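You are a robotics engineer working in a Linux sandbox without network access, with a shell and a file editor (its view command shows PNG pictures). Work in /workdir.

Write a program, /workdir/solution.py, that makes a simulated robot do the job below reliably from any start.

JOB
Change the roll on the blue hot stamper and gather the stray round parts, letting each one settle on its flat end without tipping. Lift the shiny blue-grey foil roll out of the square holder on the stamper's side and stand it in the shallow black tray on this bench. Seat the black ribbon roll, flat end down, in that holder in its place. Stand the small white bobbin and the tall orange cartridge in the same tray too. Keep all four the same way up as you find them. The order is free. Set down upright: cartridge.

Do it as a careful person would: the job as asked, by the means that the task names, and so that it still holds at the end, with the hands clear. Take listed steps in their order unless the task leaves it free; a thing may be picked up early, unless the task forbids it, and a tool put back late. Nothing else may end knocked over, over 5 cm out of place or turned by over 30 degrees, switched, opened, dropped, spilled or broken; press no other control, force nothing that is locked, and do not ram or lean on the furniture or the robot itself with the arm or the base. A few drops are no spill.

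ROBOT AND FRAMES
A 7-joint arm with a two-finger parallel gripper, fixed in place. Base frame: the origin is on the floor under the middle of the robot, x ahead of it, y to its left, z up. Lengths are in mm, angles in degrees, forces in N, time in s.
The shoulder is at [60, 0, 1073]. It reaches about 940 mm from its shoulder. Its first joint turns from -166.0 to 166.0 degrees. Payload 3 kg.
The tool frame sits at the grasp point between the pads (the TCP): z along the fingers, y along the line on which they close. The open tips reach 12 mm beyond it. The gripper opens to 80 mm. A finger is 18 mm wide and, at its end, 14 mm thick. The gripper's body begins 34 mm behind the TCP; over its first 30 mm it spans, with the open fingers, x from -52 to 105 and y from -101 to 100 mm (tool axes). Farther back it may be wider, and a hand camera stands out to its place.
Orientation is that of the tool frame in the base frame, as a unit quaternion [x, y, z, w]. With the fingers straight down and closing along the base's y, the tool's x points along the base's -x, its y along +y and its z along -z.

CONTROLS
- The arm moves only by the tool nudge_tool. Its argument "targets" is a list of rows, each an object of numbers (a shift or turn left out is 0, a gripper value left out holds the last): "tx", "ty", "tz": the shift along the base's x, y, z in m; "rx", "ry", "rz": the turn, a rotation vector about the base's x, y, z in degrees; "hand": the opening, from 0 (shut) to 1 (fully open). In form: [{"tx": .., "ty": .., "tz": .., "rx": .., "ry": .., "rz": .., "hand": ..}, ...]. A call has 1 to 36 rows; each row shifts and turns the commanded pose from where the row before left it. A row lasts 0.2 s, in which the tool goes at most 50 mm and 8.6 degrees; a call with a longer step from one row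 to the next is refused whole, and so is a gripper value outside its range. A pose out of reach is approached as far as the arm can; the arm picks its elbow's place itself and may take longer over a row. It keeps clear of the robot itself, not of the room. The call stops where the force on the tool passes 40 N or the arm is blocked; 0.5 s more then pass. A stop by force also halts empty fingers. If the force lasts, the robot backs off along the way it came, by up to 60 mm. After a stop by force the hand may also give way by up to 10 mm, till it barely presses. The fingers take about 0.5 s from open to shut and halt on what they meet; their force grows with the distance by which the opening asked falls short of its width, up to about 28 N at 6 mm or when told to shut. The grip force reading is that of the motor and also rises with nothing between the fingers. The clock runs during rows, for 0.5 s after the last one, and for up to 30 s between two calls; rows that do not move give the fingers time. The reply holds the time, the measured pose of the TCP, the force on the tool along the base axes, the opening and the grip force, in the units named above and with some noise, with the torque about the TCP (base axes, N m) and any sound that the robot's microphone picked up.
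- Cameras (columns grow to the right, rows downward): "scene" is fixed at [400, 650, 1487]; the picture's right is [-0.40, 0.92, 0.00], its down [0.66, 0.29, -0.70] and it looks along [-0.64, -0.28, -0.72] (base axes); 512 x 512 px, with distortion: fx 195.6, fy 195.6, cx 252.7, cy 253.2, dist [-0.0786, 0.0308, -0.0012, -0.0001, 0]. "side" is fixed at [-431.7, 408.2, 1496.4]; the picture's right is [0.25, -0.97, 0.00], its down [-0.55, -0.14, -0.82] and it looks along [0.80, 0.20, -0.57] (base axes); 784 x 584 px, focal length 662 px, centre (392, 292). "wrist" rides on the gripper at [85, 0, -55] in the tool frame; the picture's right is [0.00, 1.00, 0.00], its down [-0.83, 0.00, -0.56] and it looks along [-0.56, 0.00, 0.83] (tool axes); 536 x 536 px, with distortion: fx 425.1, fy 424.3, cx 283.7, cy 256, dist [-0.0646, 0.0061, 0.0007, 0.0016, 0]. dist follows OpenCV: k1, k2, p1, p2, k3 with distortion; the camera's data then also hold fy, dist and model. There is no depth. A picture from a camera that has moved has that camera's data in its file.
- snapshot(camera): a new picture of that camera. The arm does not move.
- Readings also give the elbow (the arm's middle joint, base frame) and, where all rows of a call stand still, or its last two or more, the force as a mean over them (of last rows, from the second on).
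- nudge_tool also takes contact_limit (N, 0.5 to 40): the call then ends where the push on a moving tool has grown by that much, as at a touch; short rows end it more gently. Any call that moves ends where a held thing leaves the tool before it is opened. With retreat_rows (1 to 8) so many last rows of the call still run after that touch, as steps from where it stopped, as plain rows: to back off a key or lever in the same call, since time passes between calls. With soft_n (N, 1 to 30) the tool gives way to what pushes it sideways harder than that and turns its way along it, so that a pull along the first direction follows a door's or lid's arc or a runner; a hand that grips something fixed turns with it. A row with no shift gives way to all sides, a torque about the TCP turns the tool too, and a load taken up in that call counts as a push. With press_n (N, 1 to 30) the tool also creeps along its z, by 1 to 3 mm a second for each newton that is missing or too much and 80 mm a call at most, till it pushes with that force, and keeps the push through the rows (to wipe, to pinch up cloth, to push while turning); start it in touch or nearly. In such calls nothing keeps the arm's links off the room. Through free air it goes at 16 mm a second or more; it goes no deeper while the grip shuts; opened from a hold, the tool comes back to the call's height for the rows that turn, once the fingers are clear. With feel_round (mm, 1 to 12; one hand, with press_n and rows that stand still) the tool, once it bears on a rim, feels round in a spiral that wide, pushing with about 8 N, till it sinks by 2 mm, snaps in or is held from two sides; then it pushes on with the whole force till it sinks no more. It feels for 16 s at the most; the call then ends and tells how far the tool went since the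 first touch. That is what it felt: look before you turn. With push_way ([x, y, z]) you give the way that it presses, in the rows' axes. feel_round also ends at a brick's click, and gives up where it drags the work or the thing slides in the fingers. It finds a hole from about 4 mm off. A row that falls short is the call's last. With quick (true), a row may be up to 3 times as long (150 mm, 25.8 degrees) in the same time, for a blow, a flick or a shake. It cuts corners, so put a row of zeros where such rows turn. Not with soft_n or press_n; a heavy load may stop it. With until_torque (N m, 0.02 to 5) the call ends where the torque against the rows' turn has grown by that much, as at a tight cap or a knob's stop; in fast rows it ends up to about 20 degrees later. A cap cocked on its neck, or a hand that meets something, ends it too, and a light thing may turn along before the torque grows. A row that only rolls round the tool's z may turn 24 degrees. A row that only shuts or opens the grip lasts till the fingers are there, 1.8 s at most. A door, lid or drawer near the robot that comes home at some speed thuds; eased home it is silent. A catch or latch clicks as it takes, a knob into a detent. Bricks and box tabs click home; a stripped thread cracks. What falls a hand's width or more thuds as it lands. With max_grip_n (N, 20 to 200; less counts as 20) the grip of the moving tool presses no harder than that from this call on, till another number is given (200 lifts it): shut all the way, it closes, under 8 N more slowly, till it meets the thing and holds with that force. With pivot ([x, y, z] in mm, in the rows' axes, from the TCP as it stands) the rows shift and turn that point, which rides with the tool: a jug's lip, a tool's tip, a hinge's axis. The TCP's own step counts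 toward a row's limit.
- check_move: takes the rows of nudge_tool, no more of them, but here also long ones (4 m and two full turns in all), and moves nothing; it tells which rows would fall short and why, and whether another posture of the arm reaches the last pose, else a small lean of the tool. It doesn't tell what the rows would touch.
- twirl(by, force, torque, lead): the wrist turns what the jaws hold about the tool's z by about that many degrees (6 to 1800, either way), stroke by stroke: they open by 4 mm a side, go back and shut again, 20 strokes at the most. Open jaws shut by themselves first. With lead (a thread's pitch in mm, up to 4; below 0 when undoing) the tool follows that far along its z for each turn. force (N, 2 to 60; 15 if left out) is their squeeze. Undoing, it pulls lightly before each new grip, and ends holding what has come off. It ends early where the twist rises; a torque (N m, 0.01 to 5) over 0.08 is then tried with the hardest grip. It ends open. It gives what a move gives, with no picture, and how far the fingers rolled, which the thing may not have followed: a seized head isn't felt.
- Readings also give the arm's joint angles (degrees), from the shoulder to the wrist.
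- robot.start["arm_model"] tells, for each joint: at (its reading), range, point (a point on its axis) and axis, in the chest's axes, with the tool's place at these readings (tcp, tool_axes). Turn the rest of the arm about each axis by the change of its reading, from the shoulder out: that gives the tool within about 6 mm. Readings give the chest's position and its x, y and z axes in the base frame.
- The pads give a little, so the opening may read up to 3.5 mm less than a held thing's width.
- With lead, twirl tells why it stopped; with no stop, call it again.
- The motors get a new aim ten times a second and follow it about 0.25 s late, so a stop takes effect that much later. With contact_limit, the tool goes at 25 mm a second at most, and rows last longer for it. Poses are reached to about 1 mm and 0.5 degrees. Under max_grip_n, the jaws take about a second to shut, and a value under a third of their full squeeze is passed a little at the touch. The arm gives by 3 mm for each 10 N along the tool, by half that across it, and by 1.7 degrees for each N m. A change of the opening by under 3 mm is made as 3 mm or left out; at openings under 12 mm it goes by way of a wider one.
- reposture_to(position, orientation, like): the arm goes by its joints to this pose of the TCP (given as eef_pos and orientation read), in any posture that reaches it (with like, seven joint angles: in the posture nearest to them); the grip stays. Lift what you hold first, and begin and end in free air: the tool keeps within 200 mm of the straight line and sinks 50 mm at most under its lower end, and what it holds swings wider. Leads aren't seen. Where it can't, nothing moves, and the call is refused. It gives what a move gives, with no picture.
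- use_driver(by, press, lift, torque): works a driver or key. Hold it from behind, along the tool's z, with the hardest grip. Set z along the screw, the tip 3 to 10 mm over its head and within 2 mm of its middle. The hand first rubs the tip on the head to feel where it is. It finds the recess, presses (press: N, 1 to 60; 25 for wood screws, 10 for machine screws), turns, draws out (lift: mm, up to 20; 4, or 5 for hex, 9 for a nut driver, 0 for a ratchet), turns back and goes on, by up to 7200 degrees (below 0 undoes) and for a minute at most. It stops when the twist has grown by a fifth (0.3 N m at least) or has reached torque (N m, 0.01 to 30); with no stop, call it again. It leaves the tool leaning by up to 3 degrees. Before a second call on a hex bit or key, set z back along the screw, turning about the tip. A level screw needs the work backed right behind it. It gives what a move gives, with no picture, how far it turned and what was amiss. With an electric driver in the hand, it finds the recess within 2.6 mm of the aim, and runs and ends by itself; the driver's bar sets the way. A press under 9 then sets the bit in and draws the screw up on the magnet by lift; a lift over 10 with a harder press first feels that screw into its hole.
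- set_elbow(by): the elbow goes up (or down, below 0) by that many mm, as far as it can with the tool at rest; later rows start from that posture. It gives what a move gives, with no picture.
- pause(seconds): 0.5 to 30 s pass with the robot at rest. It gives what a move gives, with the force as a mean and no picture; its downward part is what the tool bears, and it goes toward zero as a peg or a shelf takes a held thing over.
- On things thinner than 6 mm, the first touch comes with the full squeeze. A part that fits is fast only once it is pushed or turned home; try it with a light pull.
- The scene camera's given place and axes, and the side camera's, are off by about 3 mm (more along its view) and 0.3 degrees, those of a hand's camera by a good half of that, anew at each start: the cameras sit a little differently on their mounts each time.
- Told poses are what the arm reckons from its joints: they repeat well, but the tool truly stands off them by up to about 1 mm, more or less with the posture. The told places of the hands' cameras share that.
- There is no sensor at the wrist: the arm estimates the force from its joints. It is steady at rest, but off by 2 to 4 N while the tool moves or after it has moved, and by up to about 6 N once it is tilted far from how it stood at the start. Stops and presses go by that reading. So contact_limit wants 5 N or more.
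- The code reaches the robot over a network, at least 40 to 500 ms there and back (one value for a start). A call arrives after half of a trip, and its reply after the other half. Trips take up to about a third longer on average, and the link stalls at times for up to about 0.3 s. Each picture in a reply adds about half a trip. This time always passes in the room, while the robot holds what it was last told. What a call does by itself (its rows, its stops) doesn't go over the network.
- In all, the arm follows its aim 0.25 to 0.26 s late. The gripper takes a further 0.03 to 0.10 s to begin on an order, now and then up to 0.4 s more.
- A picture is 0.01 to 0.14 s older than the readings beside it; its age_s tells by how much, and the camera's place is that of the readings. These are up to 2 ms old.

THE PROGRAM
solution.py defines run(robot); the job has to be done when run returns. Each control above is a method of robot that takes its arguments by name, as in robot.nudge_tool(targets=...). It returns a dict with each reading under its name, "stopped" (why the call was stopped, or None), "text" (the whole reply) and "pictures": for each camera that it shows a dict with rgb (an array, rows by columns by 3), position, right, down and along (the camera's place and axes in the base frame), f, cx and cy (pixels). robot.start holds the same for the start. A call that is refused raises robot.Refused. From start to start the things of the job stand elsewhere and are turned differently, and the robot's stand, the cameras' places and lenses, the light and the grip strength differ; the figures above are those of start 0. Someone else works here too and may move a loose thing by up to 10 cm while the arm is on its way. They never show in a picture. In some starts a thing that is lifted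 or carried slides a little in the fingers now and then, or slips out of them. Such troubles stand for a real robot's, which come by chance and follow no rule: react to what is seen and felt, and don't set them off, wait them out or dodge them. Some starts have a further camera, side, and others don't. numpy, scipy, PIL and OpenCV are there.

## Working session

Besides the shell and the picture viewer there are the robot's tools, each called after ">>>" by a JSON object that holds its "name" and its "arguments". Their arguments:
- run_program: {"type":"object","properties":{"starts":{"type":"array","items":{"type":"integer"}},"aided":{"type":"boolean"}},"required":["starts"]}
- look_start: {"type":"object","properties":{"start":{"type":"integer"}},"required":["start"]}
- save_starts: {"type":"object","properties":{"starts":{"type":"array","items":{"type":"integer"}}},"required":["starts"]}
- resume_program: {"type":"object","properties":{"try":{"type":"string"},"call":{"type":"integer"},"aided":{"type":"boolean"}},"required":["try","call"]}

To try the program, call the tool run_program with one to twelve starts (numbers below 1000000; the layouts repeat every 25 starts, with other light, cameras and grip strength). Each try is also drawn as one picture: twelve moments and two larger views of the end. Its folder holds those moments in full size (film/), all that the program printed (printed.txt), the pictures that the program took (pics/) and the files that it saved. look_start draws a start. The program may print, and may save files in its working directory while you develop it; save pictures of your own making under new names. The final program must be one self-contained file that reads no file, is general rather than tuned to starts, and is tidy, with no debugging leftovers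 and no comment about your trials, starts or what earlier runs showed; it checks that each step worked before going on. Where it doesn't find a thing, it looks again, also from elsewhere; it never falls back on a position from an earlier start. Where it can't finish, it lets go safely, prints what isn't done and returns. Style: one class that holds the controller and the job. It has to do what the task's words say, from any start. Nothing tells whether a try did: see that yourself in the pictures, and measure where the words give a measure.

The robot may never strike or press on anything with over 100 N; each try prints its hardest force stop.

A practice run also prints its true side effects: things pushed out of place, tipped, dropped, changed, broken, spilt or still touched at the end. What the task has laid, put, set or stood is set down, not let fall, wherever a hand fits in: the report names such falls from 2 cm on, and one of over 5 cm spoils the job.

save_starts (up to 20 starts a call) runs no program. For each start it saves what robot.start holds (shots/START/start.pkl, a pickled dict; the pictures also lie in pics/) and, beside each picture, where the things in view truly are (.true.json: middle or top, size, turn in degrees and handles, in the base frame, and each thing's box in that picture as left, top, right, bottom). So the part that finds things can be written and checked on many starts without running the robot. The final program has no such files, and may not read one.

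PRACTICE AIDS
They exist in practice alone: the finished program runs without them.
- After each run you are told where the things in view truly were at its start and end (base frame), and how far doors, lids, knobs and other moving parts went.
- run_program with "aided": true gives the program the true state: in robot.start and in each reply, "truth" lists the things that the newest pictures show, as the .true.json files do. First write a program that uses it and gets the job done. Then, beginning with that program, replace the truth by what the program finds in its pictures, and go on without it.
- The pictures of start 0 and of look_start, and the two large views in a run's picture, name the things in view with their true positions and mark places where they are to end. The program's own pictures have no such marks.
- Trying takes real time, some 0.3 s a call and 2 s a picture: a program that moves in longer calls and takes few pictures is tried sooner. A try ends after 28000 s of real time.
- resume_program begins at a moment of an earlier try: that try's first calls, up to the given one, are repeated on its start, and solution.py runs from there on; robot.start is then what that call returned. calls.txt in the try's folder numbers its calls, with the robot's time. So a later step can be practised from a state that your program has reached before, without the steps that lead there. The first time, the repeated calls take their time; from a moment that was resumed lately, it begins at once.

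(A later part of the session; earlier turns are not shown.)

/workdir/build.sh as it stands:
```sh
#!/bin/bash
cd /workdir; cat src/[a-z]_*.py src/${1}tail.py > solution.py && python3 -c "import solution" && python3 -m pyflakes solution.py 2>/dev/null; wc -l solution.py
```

```bash
cd /workdir && cat src/d_see.py src/e_cell.py src/f_parts.py
```

```text
    # ------------------------------------------------------------------ pictures

    @staticmethod
    def edge_maps(rgb):
        """Thin edges, as vectors at twice the angle of their normals, at several blurs."""
        tones = cv2.cvtColor(np.sqrt(rgb.astype(np.float32) / 255), cv2.COLOR_RGB2YCrCb)
        tones = cv2.GaussianBlur(tones * np.float32((1, 1.5, 1.5)), (0, 0), 1.1)
        gx, gy = (cv2.Sobel(tones, cv2.CV_32F, *order, scale=1 / 8) for order in ((1, 0), (0, 1)))
        vectors = np.stack([(gx * gx - gy * gy).sum(-1), 2 * (gx * gy).sum(-1)], -1)
        power = np.linalg.norm(vectors, axis=-1)
        angle = np.arctan2(vectors[..., 1], vectors[..., 0]) / 2
        rows, columns = np.indices(power.shape, np.float32)
        crest = np.ones(power.shape, bool)
        for side in (1, -1):
            crest &= power >= cv2.remap(power, columns + side * np.cos(angle),
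                                        rows + side * np.sin(angle), cv2.INTER_LINEAR)
        floor = 25 * np.quantile(power, 0.4) + 4e-5
        vectors *= (crest / (power + floor))[..., None]
        return [cv2.GaussianBlur(vectors, (0, 0), blur) * (2.5 * blur) for blur in BLURS]

    @staticmethod
    def colour_maps(rgb):
        """Where the picture has each of the colours that matter."""
        smooth = cv2.GaussianBlur(rgb, (0, 0), 0.8).astype(np.float32) / 255
        hue, saturation, value = cv2.split(cv2.cvtColor(smooth, cv2.COLOR_RGB2HSV))
        masks = {
            "green": (abs(hue - 155) < 25) & (saturation > 0.3) & (value > 0.12),
            "blue": (abs(hue - 220) < 20) & (saturation > 0.55) & (value > 0.12),
            "orange": (abs(hue - 40) < 22) & (saturation > 0.55) & (value > 0.15),
            "tan": (abs(hue - 30) < 22) & (saturation > 0.2) & (value > 0.15),
            "white": (saturation < 0.25) & (value > 0.28),
            "black": value * (1 + saturation) < 0.42,
        }
        return {colour: mask.astype(np.float32) for colour, mask in masks.items()}

    def make_view(self, picture, camera):
        eye = np.array(picture["position"], float)
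        axes = np.array([picture["right"], picture["down"], picture["along"]], float).T
        if camera == "wrist":
            eye, axes = eye + axes @ self.camera_shift, axes @ self.camera_turn
        lens = picture.get("dist")
        return View(eye, axes, np.array([picture["f"], picture.get("fy", picture["f"])]),
                    np.array([picture["cx"], picture["cy"]]),
                    np.zeros(5) if lens is None else np.array(lens, float),
                    self.edge_maps(picture["rgb"]), self.colour_maps(picture["rgb"]),
                    self.reading if camera == "wrist" else None)

    def snapshot(self, camera="wrist"):
        return self.make_view(self.robot.snapshot(camera=camera)["pictures"][camera], camera)

    def project(self, view, points):
        """Pixels of points; those behind the camera land far outside the picture."""
        local = ((points - self.to_cell(view.eye)) @ (self.cell_axes.T @ view.axes)).astype(np.float32)
        depth = np.maximum(local[..., 2], 1)
        x, y = local[..., 0] / depth, local[..., 1] / depth
        k1, k2, p1, p2, k3 = view.lens.tolist()
        r2 = np.minimum(x * x + y * y, 4)
        gain = 1 + r2 * (k1 + r2 * (k2 + r2 * k3))
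        bent = np.stack([x * gain + 2 * p1 * x * y + p2 * (r2 + 2 * x * x),
                         y * gain + 2 * p2 * x * y + p1 * (r2 + 2 * y * y)], -1)
        return np.where(r2[..., None] < 4, bent * view.focal + view.centre, -99).astype(np.float32)

    @staticmethod
    def lookup(image, pixels):
        """The picture's values at a two-dimensional array of pixels; zero outside it."""
        return cv2.remap(image, pixels, None, cv2.INTER_LINEAR)

    def edge_match(self, view, points, tangents, blur):
        """How well edges run through points along their tangents, from about -1 to 1.

        blur is the tolerance in mm.
        """
        pixels = self.project(view, points)
        dx, dy = np.moveaxis(self.project(view, points + tangents) - pixels, -1, 0)
        distance = np.linalg.norm(points.reshape(-1, 3)[::7] - self.to_cell(view.eye), axis=-1)
        wanted = blur * view.focal[0] / np.median(distance)
        found = self.lookup(view.edges[np.argmin(np.abs(np.log(wanted / np.array(BLURS))))], pixels)
        match = (found[..., 0] * (dy * dy - dx * dx) - found[..., 1] * 2 * dx * dy)
        return np.clip(match / (dx * dx + dy * dy + 1e-9), -0.5, 1.2)

    def climb(self, score, start, spread, blur):
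        """The parameters near start with the best score, searched from coarse to fine."""
        best, spread = np.array(start, float), np.array(spread, float)
        for stage, size in enumerate(0.6 ** np.arange(9)):
            count = 100 * len(best) * (1 if stage else 3)
            trials = best + size * spread * self.random.uniform(-1, 1, (count, len(best)))
            trials[0] = best
            order = np.argsort(-score(trials, blur * size))
            best = trials[order[:1 + min(stage, 5)]].mean(0)
        return best

    @staticmethod
    def dashes(segments, count):
        """Points and unit tangents spread over straight segments."""
        first, last = np.array(segments, float).swapaxes(0, 1)
        share = (np.arange(count)[:, None, None] + 0.5) / count
        tangents = (last - first) / np.linalg.norm(last - first, axis=1, keepdims=True)
        return (first + (last - first) * share).reshape(-1, 3), np.tile(tangents, (count, 1))

    def calibrate(self, view):
        """Find how the hand's camera sits on its mount from the seams of the finger pads."""
        seams = np.array(PAD_SEAMS) + (0, self.reading["grip_width"] / 2, 0)
        points, tangents = self.dashes([*seams, *(seams * (1, -1, 1))], 14)
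        points, tangents = (points - CAMERA_PLACE) @ CAMERA_AXES, tangents @ CAMERA_AXES
        axes, eye = self.cell_axes.T @ view.axes, self.to_cell(view.eye)

        def score(trials, blur):
            back = turn_z(trials[:, 3]) @ axes.T
            return self.edge_match(view, eye + (points - trials[:, None, :3]) @ back,
                                   tangents @ back, blur).mean(1)

        best = self.climb(score, np.zeros(4), (5, 5, 7, 0.4), 1.5)
        if score(best[None], 0.2)[0] < 0.4:
            return False
        self.camera_shift, self.camera_turn = best[:3], turn_z(best[3])
        return True

    @staticmethod
    def behind_boxes(eye, points, boxes):
        """Which points one of the boxes hides from the eye."""
        boxes = np.array(boxes, float)
        rays = (points - eye + 1e-6)[:, None]
        low, high = (boxes[:, ::2] - eye) / rays, (boxes[:, 1::2] - eye) / rays
        enter, leave = np.minimum(low, high).max(-1), np.maximum(low, high).min(-1)
        return ((enter < np.minimum(leave, 0.99)) & (leave > 0)).any(1)

    def behind_fingers(self, view, points):
        tool = self.cell_axes.T @ Rotation.from_quat(view.reading["orientation"]).as_matrix()
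        place, half = self.to_cell(view.reading["eef_pos"]), view.reading["grip_width"] / 2
        boxes = [(-10, 10, *sorted((side * (half + inner), side * (half + 26))), low, high)
                 for inner, low, high in ((-0.5, -7, 10.5), (7, -15, -7), (12, -35, -15))
                 for side in (1, -1)]
        return self.behind_boxes((self.to_cell(view.eye) - place) @ tool, (points - place) @ tool, boxes)

    def in_sight(self, view, points, ignore=None):
        """Which points are in the picture and not behind the furniture, the fingers or a thing."""
        eye = self.to_cell(view.eye)
        solids = [box for box in self.furniture() if box is not HOLDER]
        screens = [*np.add(solids, (3, -3) * 3), (*HOLDER[:5], HOLDER_FLOOR - 3),
                   *walls(HOLDER[1], HOLDER[3], HOLDER_WALL, *HOLDER[4:])]
        hidden = self.behind_boxes(eye, points, screens) | self.behind_fingers(view, points)
        if self.tray is not None and ignore != "tray":
            hidden |= self.behind_boxes(np.r_[self.to_tray(eye), eye[2]],
                                        np.c_[self.to_tray(points), points[:, 2]],
                                        walls(*TRAY_HALF, TRAY_WALL, BENCH_Z, TRAY_TOP))
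        for name, (middle, axis) in self.parts.items():
            if name != ignore and name not in self.missing:
                frame = self.part_frames(axis)
                hidden |= self.behind_drums(frame @ (eye - middle), (points - middle) @ frame.T,
                                            PARTS[name].drums)
        return self.in_picture(view, points[None])[0] & ~hidden

    # ------------------------------------------------------------------ finding the cell

    def in_picture(self, view, points):
        pixels = self.project(view, points)
        return ((pixels > 2) & (pixels < np.array(view.edges[0].shape[1::-1]) - 3)).all(-1)

    def cell_guesses(self, views):
        """Places and headings of the cell that suit the green bench and blue bases in view."""
        self.cell_origin, self.cell_axes = np.zeros(3), np.eye(3)
        step, reach, half = 10.0, 200, 85
        floor = np.stack(np.meshgrid(*[np.arange(-reach, reach + 1) * step] * 2, [0.0]), -1)[:, :, 0]
        greens = blues = 0
        for view in views:
            bench = floor + BENCH_Z * UP
            green, blue = (self.lookup(view.colours[colour], self.project(view, bench))
                           for colour in ("green", "blue"))
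            greens = greens + green - 0.3 * (self.in_picture(view, bench) - green - blue)
            blues = blues + self.lookup(view.colours["blue"], self.project(view, bench + 55 * UP))
        middle = np.array([np.mean(BENCH[:2]), np.mean(BENCH[2:4]), 0])
        patch = floor[reach - half:reach + half + 1, reach - half:reach + half + 1]
        guesses = []
        for heading in np.arange(0, 360, 4.0):
            points = patch @ turn_z(heading) + middle
            to_bench = box_distance(points + (BENCH_Z - 40) * UP, BENCH)
            on_base = sum(box_distance(points + (-x, -y, 760), MACHINE[0]) < 0 for x, y in MACHINE_PLACES)
            green = (to_bench < 0) * (2.0 - 2 * on_base) - (to_bench < 200)
            scores = sum(cv2.matchTemplate(seen.astype(np.float32), expected.astype(np.float32), cv2.TM_CCORR)
                         for seen, expected in ((greens, green), (blues, 0.5 * on_base)))
            row, column = np.unravel_index(scores.argmax(), scores.shape)
            origin = floor[row + half, column + half] - turn_z(heading) @ middle
            if ((self.shoulder - origin) @ turn_z(heading))[1] < BENCH[2]:
                guesses.append((scores.max(), origin, heading))
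        return sorted(guesses, key=lambda guess: -guess[0])

    def fit_cell(self, views, spread):
        """Move the cell frame onto the edges in these views; tell how well they then agree."""
        segments = [np.add(edge, (x, y, 0)) for x, y in MACHINE_PLACES for edge in MACHINE_EDGES]
        points, tangents = self.dashes(segments + BENCH_EDGES, 8)
        shown = [self.in_sight(view, points)
                 for view in views]
        lengthwise = np.concatenate([abs(tangents[mask, 0]) > 0.5 for mask in shown])
        if min(lengthwise.sum(), (~lengthwise).sum()) < 8:
            return 0.0
        pivot = np.concatenate([points[mask] for mask in shown]).mean(0)

        def agreement(trials, blur):
            turns = turn_z(-trials[:, 2])
            offsets = pivot + np.c_[trials[:, :2], np.zeros(len(trials))][:, None]
            match = np.hstack([self.edge_match(view, (points[mask] - pivot) @ turns + offsets,
                                               tangents[mask] @ turns, blur)
                               for view, mask in zip(views, shown) if mask.any()])
            return np.stack([match[:, lengthwise].mean(1), match[:, ~lengthwise].mean(1)])

        best = self.climb(lambda *args: agreement(*args).sum(0), np.zeros(3),
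                          (spread, spread, spread / 6), spread / 8)
        quality, turn = agreement(best[None], 1.0).min(), turn_z(best[2])
        self.cell_origin = self.cell_origin + self.cell_axes @ (pivot - turn @ pivot + (*best[:2], 0))
        self.cell_axes = self.cell_axes @ turn
        return quality

    def find_cell(self):
        """Find where the cell stands, first roughly from where the hand is, then from close by."""
        pictures, calibrated = self.robot.start["pictures"], False
        for turn in (35, -70, -35, None):
            calibrated = calibrated or self.calibrate(self.make_view(pictures["wrist"], "wrist"))
            views = [self.make_view(pictures[camera], camera) for camera in ("wrist", "scene")]
            guesses = self.cell_guesses(views)
            if guesses:
                _, self.cell_origin, heading = guesses[0]
                self.cell_axes = turn_z(heading)
                if self.fit_cell(views[:1], 25) > 0.4:
                    break
            if turn is None:
                raise Setback("the bench was not found")
            inward = (self.to_cell(self.shoulder) - self.pose()[:3]) * (1, 1, 0)
            self.creep(shifted(self.pose(), 30 * inward / np.linalg.norm(inward)), 5, 8)
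            self.nudge([{"rz": turn / 14}] * 14, contact_limit=8)
            pictures = {camera: self.robot.snapshot(camera=camera)["pictures"][camera]
                        for camera in ("wrist", "scene")}
        views = views[:1]
        for spot in (OVERVIEW, HOLDER_VIEW):
            view = self.view_from(*spot)
            if view:
                views.append(view)
                self.fit_cell(views, 8)
        self.parts["foil roll"] = ((HOLDER_FLOOR + PARTS["foil roll"].height / 2) * UP, UP)
        self.missing.discard("foil roll")
        for view in reversed(views):
            self.take_in(view)

    # ------------------------------------------------------------------ finding the parts

    @staticmethod
    def behind_drums(eye, points, drums):
        """Which points the cylinders round the z axis hide from the eye."""
        ray = eye - points + 1e-6
        flat = ray[..., 0] ** 2 + ray[..., 1] ** 2
        nearest = -(ray[..., 0] * points[..., 0] + ray[..., 1] * points[..., 1]) / flat
        miss = points[..., 0] ** 2 + points[..., 1] ** 2 - nearest ** 2 * flat
        hidden = np.zeros(flat.shape, bool)
        for radius, low, high in drums:
            chord = np.sqrt(np.maximum((radius - 0.3) ** 2 - miss, 0) / flat)
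            ends = [(level - points[..., 2]) / ray[..., 2] for level in (low + 0.3, high - 0.3)]
            enter = np.maximum(np.maximum(nearest - chord, np.minimum(*ends)), 0)
            hidden |= enter < np.minimum(nearest + chord, np.maximum(*ends))
        return hidden

    @staticmethod
    def part_frames(axes):
        """Rotation matrices whose rows are two directions across each axis, and the axis."""
        side = np.cross(axes, (0.6, 0.48, 0.64))
        side /= np.linalg.norm(side, axis=-1, keepdims=True)
        return np.stack([side, np.cross(axes, side), axes], -2)

    @staticmethod
    def circles(rings, count):
        """Points and unit tangents on circles (radius, level) round the z axis."""
        angles = np.arange(count) * 2 * np.pi / count
        spokes = np.stack([np.cos(angles), np.sin(angles), 0 * angles], -1)
        points = np.reshape([radius * spokes + level * UP for radius, level in rings], (-1, 3))
        return points, np.tile(np.cross(UP, spokes), (len(rings), 1))

    def outline(self, view, name, middles, axes, count):
        """Points on a part's edges for a batch of poses, their tangents, and which face the eye."""
        part, frames = PARTS[name], self.part_frames(axes)
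        eye = np.einsum("nij,nj->ni", frames, self.to_cell(view.eye) - middles)[:, None]
        rings = [(radius, level) for radius, *levels in part.drums for level in levels]
        rings += [(radius, end * part.height / 2) for radius in part.core for end in (-1, 1)]
        rims, rim_tangents = self.circles(rings, count)
        flanks = np.array([(radius, level, side) for radius, low, high in part.drums for side in (-1, 1)
                           for level in np.arange(low + 4, high, 100 / count)])
        graze = np.arccos(np.minimum(flanks[:, 0] / np.hypot(eye[..., 0], eye[..., 1]), 1))
        angles = np.arctan2(eye[..., 1], eye[..., 0]) + flanks[:, 2] * graze
        sides = np.stack([flanks[:, 0] * np.cos(angles), flanks[:, 0] * np.sin(angles),
                          flanks[:, 1] + 0 * angles], -1)
        points = np.concatenate([np.broadcast_to(rims, (len(middles), *rims.shape)), sides], 1)
        tangents = np.vstack([rim_tangents, np.tile(UP, (len(flanks), 1))])
        weights = 1.0 * ~self.behind_drums(eye, points, part.drums)
        distance = np.linalg.norm(eye, axis=-1)
        weights[:, len(rims):] *= np.hypot(eye[..., 0], eye[..., 1]) / distance
        # An end that is seen edge on shows its near rim and nothing else.
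        radii = np.hypot(rims[:, 0], rims[:, 1])
        near_rim = ((eye - rims)[..., :2] * rims[:, :2]).sum(-1) > 0
        near_rim &= radii > max(part.core, default=0) + 1
        weights[:, :len(rims)] *= np.clip(4 * abs(eye[..., 2] - rims[:, 2]) / distance, near_rim, 1)
        return middles[:, None] + points @ frames, tangents @ frames, weights

    def colour_spots(self, view, name, middles, axes):
        """For each colour of a part, the points that show it and which of them face the eye."""
        part, frames = PARTS[name], self.part_frames(axes)
        if part.colour:
            rings = [(0.8 * radius, (low + high + end * 0.7 * (high - low)) / 2)
                     for radius, low, high in part.drums for end in (-1, 1)]
            points = middles[:, None] + self.circles(rings, 6)[0] @ frames
            yield part.colour, points, np.ones(points.shape[:2])
        if part.core:
            sight = self.to_cell(view.eye) - middles
            rise = (sight * axes).sum(-1, keepdims=True)
            ends = middles + np.sign(rise) * part.height / 2 * axes
            points = ends[:, None] + self.circles([(np.mean(part.core), 0)], 12)[0] @ frames
            facing = abs(rise) - part.height / 2 > 0.25 * np.linalg.norm(sight, axis=-1, keepdims=True)
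            yield "tan", points, np.ones(points.shape[:2]) * facing

    def part_match(self, view, name, middles, axes, blur, rough=False):
        """For poses of a part: the share of it in sight, and how well its edges and colours agree.

        Unless rough, the poses lie close together and the first tells what is in sight.
        """
        def in_sight(points):
            return 1.0 if rough else self.in_sight(view, points[0], name)

        points, tangents, facing = self.outline(view, name, middles, axes, 10 if rough else 24)
        weights = facing * in_sight(points)
        edges = (self.edge_match(view, points, tangents, blur) * weights).sum(1) / (weights.sum(1) + 1)
        colours = []
        for colour, points, spots in self.colour_spots(view, name, middles, axes):
            spots = spots * in_sight(points)
            found = self.lookup(view.colours[colour], self.project(view, points))
            colours.append(((found * spots).sum(1) + 0.7) / (spots.sum(1) + 1))
        return weights.sum(1) / (facing.sum(1) + 1e-6), edges, np.mean(colours, 0)

    def fit_part(self, view, name, middle, axis, spread, rise=0.0, tilt=0.0):
        """The pose of a part near a guess that suits the picture best."""
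        across = self.part_frames(axis)[:2]
        ranges = np.array([spread, spread, rise, tilt, tilt])
        free = np.eye(5)[ranges > 0]

        def poses(trials):
            trials = trials @ free
            axes = axis + np.radians(trials[:, 3:]) @ across
            return middle + trials[:, :3], axes / np.linalg.norm(axes, axis=1, keepdims=True)

        def score(trials, blur):
            _, edges, colour = self.part_match(view, name, *poses(trials), blur)
            return edges + 0.5 * colour - 0.02 * ((trials / (free @ ranges)) ** 2).sum(1)

        best = poses(self.climb(score, np.zeros(len(free)), free @ ranges, spread / 3)[None])
        return Sighting(*(value[0] for value in (*best, *self.part_match(view, name, *best, 0.8))))

    def floor_under(self, points, margin=0.0):
        """Height of the bench or the tray's floor at these points."""
        inside = self.tray is not None and (np.abs(self.to_tray(points)) < TRAY_HALF + margin).all(-1)
        return np.where(inside, TRAY_FLOOR, BENCH_Z) + 0 * points[..., 0]

    def resting_poses(self, view, name, lying):
        """Poses on the bench in which the part could stand or lie, where no bare bench is seen."""
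        part, step = PARTS[name], 8 if lying else 5
        middles = np.array(np.meshgrid(np.arange(*BENCH[:2], step), np.arange(*BENCH[2:4], step), 0.0))
        middles = middles.reshape(3, -1).T
        middles[:, 2] = self.floor_under(middles) + (part.radius if lying else part.height / 2)
        shown = middles + (0 if lying else part.height / 2) * UP
        pixels = self.project(view, shown[None])
        keep = self.in_picture(view, shown[None])[0] & (self.room_distance(middles, name) > 8)
        if lying and part.colour == "black":
            keep &= self.floor_under(middles, part.radius) == BENCH_Z
        elif lying:
            keep &= self.lookup(view.colours["black"], pixels)[0] < 0.5
        if part.colour and not part.core:
            keep &= self.lookup(view.colours[part.colour], pixels)[0] > 0.1
        elif not lying:
            keep &= self.lookup(view.colours["green"], pixels)[0] < 0.9
        middles = middles[keep][self.in_sight(view, shown[keep], name)]
        angles = np.arange(0, 360 if name == "cartridge" else 180, 15.0)
        axes = turn_z(angles)[..., 0] if lying else UP[None]
        return np.repeat(middles, len(axes), 0), np.tile(axes, (len(middles), 1))

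    def scan_part(self, view, name, lying=False):
        """The best matches for a part anywhere in the picture."""
        middles, axes = self.resting_poses(view, name, lying)
        if not len(middles):
            return []
        scores = []
        for i in range(0, len(middles), 4000):
            _, edges, colour = self.part_match(view, name, middles[i:i + 4000], axes[i:i + 4000], 3, True)
            scores.extend(edges + colour)
        scores, sightings = np.array(scores), []
        while len(sightings) < 4 and scores.max() > 0.5:
            i = scores.argmax()
            scores[(np.linalg.norm(middles - middles[i], axis=1) < 15) & (axes @ axes[i] > 0.8)] = 0
            sightings.append(self.fit_part(view, name, middles[i], axes[i], 6, 4, 12 * lying))
        return sightings

    # ------------------------------------------------------------------ finding the tray

    @staticmethod
    def tray_ring(inset, level):
        corners = np.array([(1, 1), (-1, 1), (-1, -1), (1, -1), (1, 1)]) * (TRAY_HALF - inset)
        corners = np.c_[corners, np.full(5, level)]
        return list(zip(corners, corners[1:]))

    @staticmethod
    def on_tray(trays, points):
        """Points of the tray's frame in the cell frame, for a batch of trays."""
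        return points @ turn_z(-trays[:, 2]) + (trays * (1, 1, 0))[:, None]

    def tray_darkness(self, view, trays):
        """How much blacker the picture is just inside these trays than just outside them."""
        inside, outside = (
            self.lookup(view.colours["black"], self.project(view, self.on_tray(trays, points))).mean(1)
            for points, _ in (self.dashes(self.tray_ring(inset, 755), 5) for inset in (7, -15)))
        return inside - 0.7 * outside

    def fit_tray(self, view, tray, spread):
        """The tray near a guess, the shares of its two pairs of walls in sight, and their match."""
        eye = self.to_cell(view.eye)
        local_eye = np.r_[(eye[:2] - tray[:2]) @ turn_z(tray[2])[:2, :2], eye[2]]
        segments = [(rim if (rim[0] + rim[1])[:2] @ (local_eye - rim[0])[:2] < 0 else foot)
                    for rim, foot in zip(self.tray_ring(0, TRAY_TOP), self.tray_ring(0, BENCH_Z))]
        points, tangents = self.dashes(segments, 16)
        shown = self.in_sight(view, self.on_tray(tray[None], points)[0], "tray")
        shares = [2 * (shown & (abs(tangents[:, i]) > 0.5)).mean() for i in (0, 1)]
        if not shown.any():
            return tray, shares, 0.0

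        def match(trials, blur):
            return self.edge_match(view, self.on_tray(trials, points[shown]),
                                   tangents[shown] @ turn_z(-trials[:, 2]), blur).mean(1)

        def score(trials, blur):
            inner = self.on_tray(trials, points[shown] * (0.96, 0.96, 1))
            outer = self.on_tray(trials, points[shown] * (1.04, 1.04, 1))
            contrast = np.subtract(*(self.lookup(view.colours["black"], self.project(view, ring)).mean(1)
                                     for ring in (inner, outer)))
            return match(trials, blur) + contrast - 0.02 * (((trials - tray) / spread) ** 2).sum(1)

        best = self.climb(score, tray, (spread, spread, spread / 1.5), spread / 3)
        return best, shares, (score(best[None], 1.2)[0]) / 2

    def scan_tray(self, view):
        """The best match for the tray anywhere in the picture, or None."""
        grid = np.array(np.meshgrid(np.arange(*BENCH[:2], 12), np.arange(*BENCH[2:4], 12), 755.0))
        grid = grid.reshape(3, -1).T
        green = self.lookup(view.colours["green"], self.project(view, grid[None]))[0]
        grid = grid[(self.bench_room(grid) > 45) & (green < 0.9)]
        trays = np.array([(x, y, heading) for x, y, _ in grid for heading in range(0, 180, 10)], float)
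        scores = np.concatenate([self.tray_darkness(view, batch) for batch in np.array_split(trays, 10)])
        best = trays[scores.argmax()]
        if scores.max() < 0.2:
            return None
        fits = [self.fit_tray(view, self.fit_tray(view, best + (0, 0, turn), 14)[0], 4) for turn in (0, 90)]
        return max(fits, key=lambda fit: fit[2])
```

```bash
cd /workdir && cat chk.sh; for d in runs/01[0-5]_*; do n=$(grep -c "slipped" $d/dbg.txt 2>/dev/null); if [ "${n:-0}" -gt 0 ]; then echo "== $d"; grep -A3 "slipped" $d/dbg.txt | grep -v "^--" | grep -E "slipped|unsure|MOVED" | cut -c1-150; grep unsure $d/dbg.txt | tail -1 | cut -c1-150; fi; done
```

```text
#!/bin/bash
cd /workdir; for d in runs/$1*; do echo "== $d $(grep -E '^[0-9.]+ ' $d/dbg.txt | tail -1 | cut -d' ' -f1)s $(grep -c ' pic' $d/dbg.txt)pics"; grep -nE "Setback|plan.* 0\.[0-9]|'bench'|MOVED|HOLD|Stopped|Not |Trace|rror" $d/dbg.txt | sed 's/foi=.*HOLD/HOLD/' | cut -c1-150 | head -${2:-12}; done
== runs/010_start11
Setback: the bobbin slipped out of the fingers.
    False unsure ['foi']  foi=0.9 tra=0.8 rib=0.7 bob=1.0 car=1.1 
Setback: the foil roll slipped out of the fingers.
    False unsure ['foi!']  
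    False unsure ['foi!']  
== runs/010_start12
Setback: the bobbin slipped out of the fingers.
    False unsure ['foi', 'rib']  foi=0.7 tra=0.8 rib=2.8 bob=2.9 car=1.3 
    True unsure []  foi=1.7 tra=2.0 rib=1.7 bob=1.2 car=1.3 
== runs/010_start9
Setback: the ribbon roll slipped out of the fingers.
    False unsure []  foi=0.4 tra=2.0 rib=1.1 bob=1.0 car=1.2 
    True unsure []  foi=3.3 tra=4.3 rib=1.7 bob=2.8 car=0.3 
== runs/014_start17
Setback: the bobbin slipped out of the fingers.
    False unsure ['bob!', 'foi', 'rib']  foi=1.6 tra=2.1 rib=3.6 bob=53.2/t90 car=2.3 
Setback: the bobbin slipped out of the fingers.
    False unsure []  foi=0.4 tra=1.4 rib=1.4 bob=1.6/t90 car=0.8 
    True unsure []  foi=0.7 tra=0.6 rib=1.0 bob=1.4/t90 car=1.0 
== runs/015_start23
Setback: the ribbon roll slipped out of the fingers.
    False unsure []  foi=2.2 tra=1.9 rib=1.4 bob=2.3 car=1.9 
Setback: the ribbon roll slipped out of the fingers.
    False unsure []  foi=1.3 tra=1.4 rib=0.7 bob=1.3 car=0.8 
    True unsure []  foi=1.9 tra=1.3 rib=1.3 bob=1.8 car=1.6 
== runs/015_start42
Setback: the foil roll slipped out of the fingers.
    False unsure ['rib']  foi=0.7 tra=0.8 rib=3.7 bob=1.6 car=0.8 
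Setback: the ribbon roll slipped out of the fingers.
   TRUTH MOVED cartridge [291.   8. 796.] [320.  54. 762.] 90
    False unsure []  foi=1.3 tra=1.5 rib=0.5 bob=1.4 car=1.3/t90 
    True unsure []  foi=2.0 tra=2.0 rib=0.3 bob=2.1 car=0.7/t90 
```

```bash
cd /workdir && ./build.sh && awk 'length>100{print FILENAME": "FNR": "length}' src/[a-h]_*.py | wc -l; python3 - <<'E'
import re,ast
s=open('solution.py').read()
names=set(re.findall(r'\b[A-Za-z_]\w*\b',s))
t=ast.parse(s)
defs=[n.name for n in ast.walk(t) if isinstance(n,(ast.FunctionDef,ast.ClassDef))]
defs+=[x.id for n in t.body if isinstance(n,ast.Assign) for tt in n.targets for x in ast.walk(tt) if isinstance(x,ast.Name)]
defs+=['optimize','ndimage','cv2']
print([d for d in defs if len(re.findall(r'\b'+d+r'\b',s))<2])
print([d for d in set(re.findall(r'self\.(\w+)',s)) if len(re.findall(r'\b'+d+r'\b',s))<3])
E
cat ed.py; which black ruff yapf autopep8 pyflakes pycodestyle
```

```text
1699 solution.py
37
['__init__', 'optimize']
['cell_guesses', 'load_spheres', 'choose', 'fetch', 'calibrate', 'follow_tray', 'follow_part', 'close_in', 'distance_field', 'plan_fetch', 'polish', 'fall_risk', 'raise_elbow', 'find_cell', 'detours', 'follow_held', 'search_part', 'plan_elbow', 'resting_poses', 'plain_postures', 'plan_view', 'colour_maps', 'colour_spots', 'tray_darkness', 'spot_is_good', 'edge_maps', 'plan_carry', 'let_down', 'slide_in', 'body_distance', 'plan_roll', 'unwound', 'scan_tray']
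def sub(f,a,b,n=1):
    s=open(f).read(); assert s.count(a)>=1,(f,a); open(f,'w').write(s.replace(a,b) if n==0 else s.replace(a,b,n))
def between(f,a,b,new):
    s=open(f).read(); i=s.index(a); j=s.index(b,i) if b else len(s); open(f,'w').write(s[:i]+new+s[j:])
H,P,M,S,C,F,G,J=['src/'+x for x in('a_head.py','b_plan.py','c_move.py','d_see.py','e_cell.py','f_parts.py','g_look.py','h_job.py')]which: no black in (/usr/local/sbin:/usr/local/bin:/usr/sbin:/usr/bin:/sbin:/bin)
which: no ruff in (/usr/local/sbin:/usr/local/bin:/usr/sbin:/usr/bin:/sbin:/bin)
which: no yapf in (/usr/local/sbin:/usr/local/bin:/usr/sbin:/usr/bin:/sbin:/bin)
which: no autopep8 in (/usr/local/sbin:/usr/local/bin:/usr/sbin:/usr/bin:/sbin:/bin)
which: no pyflakes in (/usr/local/sbin:/usr/local/bin:/usr/sbin:/usr/bin:/sbin:/bin)
which: no pycodestyle in (/usr/local/sbin:/usr/local/bin:/usr/sbin:/usr/bin:/sbin:/bin)
```

```bash
cd /workdir && cp -r src src_v2 && awk 'length>100{print FILENAME":"FNR": "$0}' src/[a-h]_*.py
```

```text
src/a_head.py:42: HOSE = ((-48, -15, 35, 65, 1090, 1142), (-21, -7, 33, 44, 1040, 1095), (-12, -5, 36, 52, 1010, 1046),
src/a_head.py:120: SEARCH_VIEWS = (((470, -265, BENCH_Z), 400), ((180, 110, BENCH_Z), 430), ((-110, -300, BENCH_Z), 380),
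src/a_head.py:121:                 ((70, -130, BENCH_Z), 340), ((290, -130, BENCH_Z), 340), ((740, -170, BENCH_Z), 430))
src/a_head.py:172:     return [(-half_x, half_x, y, y + thickness, low, high) for y in (-half_y, half_y - thickness)] + [
src/b_plan.py:292:                 last_costs, joints[arrived] = self.rate(joints[arrived], goals[arrived], 5, last_hand)
src/b_plan.py:336:             if self.is_clear(way.poses[1:], [hand] * (len(way.poses) - 1 - last) + [last_hand] * last):
src/b_plan.py:372:             costs = 9 * np.exp(-gaps / 40) + np.abs(points[:, 0] - 180) / 40 + 4 * np.exp(-away / 30)
src/b_plan.py:400:         return self.carrying(self.held, [self.hold]) if self.held else Hand(self.reading["grip_width"])
src/b_plan.py:467:             place_ends, place_costs, _ = self.place_ends(name, place, holds[np.argmax(kinds == kind)])
src/b_plan.py:512:         """A way to a pose from which the hand's camera sees the target, from a new side if it can."""
src/b_plan.py:514:         poses = np.array([[0, 0, 0, azimuth, lean] for azimuth in range(0, 360, 15) for lean in leans
src/b_plan.py:523:         costs = (self.rate_ends(ends, last_hand) + 30 * (1 + along[:, 2]) + np.resize((0, 4), len(poses))
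src/b_plan.py:553:             if frames[0, 3, 2, 3] < top + 0.05 or play < 8 or self.slack(frames[None], hand).min() < least:
src/c_move.py:26:         """Go from the first of the poses through the others, starting and ending each leg gently."""
src/d_see.py:54:         local = ((points - self.to_cell(view.eye)) @ (self.cell_axes.T @ view.axes)).astype(np.float32)
src/d_see.py:134:         return self.behind_boxes((self.to_cell(view.eye) - place) @ tool, (points - place) @ tool, boxes)
src/e_cell.py:12:         floor = np.stack(np.meshgrid(*[np.arange(-reach, reach + 1) * step] * 2, [0.0]), -1)[:, :, 0]
src/e_cell.py:26:             on_base = sum(box_distance(points + (-x, -y, 760), MACHINE[0]) < 0 for x, y in MACHINE_PLACES)
src/e_cell.py:28:             scores = sum(cv2.matchTemplate(seen.astype(np.float32), expected.astype(np.float32), cv2.TM_CCORR)
src/e_cell.py:58:         self.cell_origin = self.cell_origin + self.cell_axes @ (pivot - turn @ pivot + (*best[:2], 0))
src/f_parts.py:41:         flanks = np.array([(radius, level, side) for radius, low, high in part.drums for side in (-1, 1)
src/f_parts.py:72:             facing = abs(rise) - part.height / 2 > 0.25 * np.linalg.norm(sight, axis=-1, keepdims=True)
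src/f_parts.py:85:         edges = (self.edge_match(view, points, tangents, blur) * weights).sum(1) / (weights.sum(1) + 1)
src/f_parts.py:113:         inside = self.tray is not None and (np.abs(self.to_tray(points)) < TRAY_HALF + margin).all(-1)
src/f_parts.py:119:         middles = np.array(np.meshgrid(np.arange(*BENCH[:2], step), np.arange(*BENCH[2:4], step), 0.0))
src/f_parts.py:145:             _, edges, colour = self.part_match(view, name, middles[i:i + 4000], axes[i:i + 4000], 3, True)
src/f_parts.py:170:             self.lookup(view.colours["black"], self.project(view, self.on_tray(trays, points))).mean(1)
src/f_parts.py:193:             contrast = np.subtract(*(self.lookup(view.colours["black"], self.project(view, ring)).mean(1)
src/f_parts.py:206:         trays = np.array([(x, y, heading) for x, y, _ in grid for heading in range(0, 180, 10)], float)
src/f_parts.py:207:         scores = np.concatenate([self.tray_darkness(view, batch) for batch in np.array_split(trays, 10)])
src/f_parts.py:211:         fits = [self.fit_tray(view, self.fit_tray(view, best + (0, 0, turn), 14)[0], 4) for turn in (0, 90)]
src/g_look.py:24:         scores = (self.edge_match(view, points, tangents, 0.6) * weights).sum(1) / (weights.sum(1) + 4)
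src/g_look.py:26:         at_tips, self.grip = self.reading["grip_width"] < self.grip - 0.7, self.reading["grip_width"]
src/g_look.py:62:         return np.r_[middle[:2], floor + PARTS[name].radius], np.r_[axis[:2] / np.hypot(*axis[:2]), 0]
src/g_look.py:107:                      and all(self.part_distance(other, seen.middle[None])[0] > 8 for other in others)]
src/h_job.py:145:             hover, down, away = self.setting_down(name, place, self.hold, [foot], [self.pose()[3]])[0]
src/h_job.py:243:                 print(f"Not confirmed: the {name} was set in the {GOALS[name]} but not seen there again.")
```

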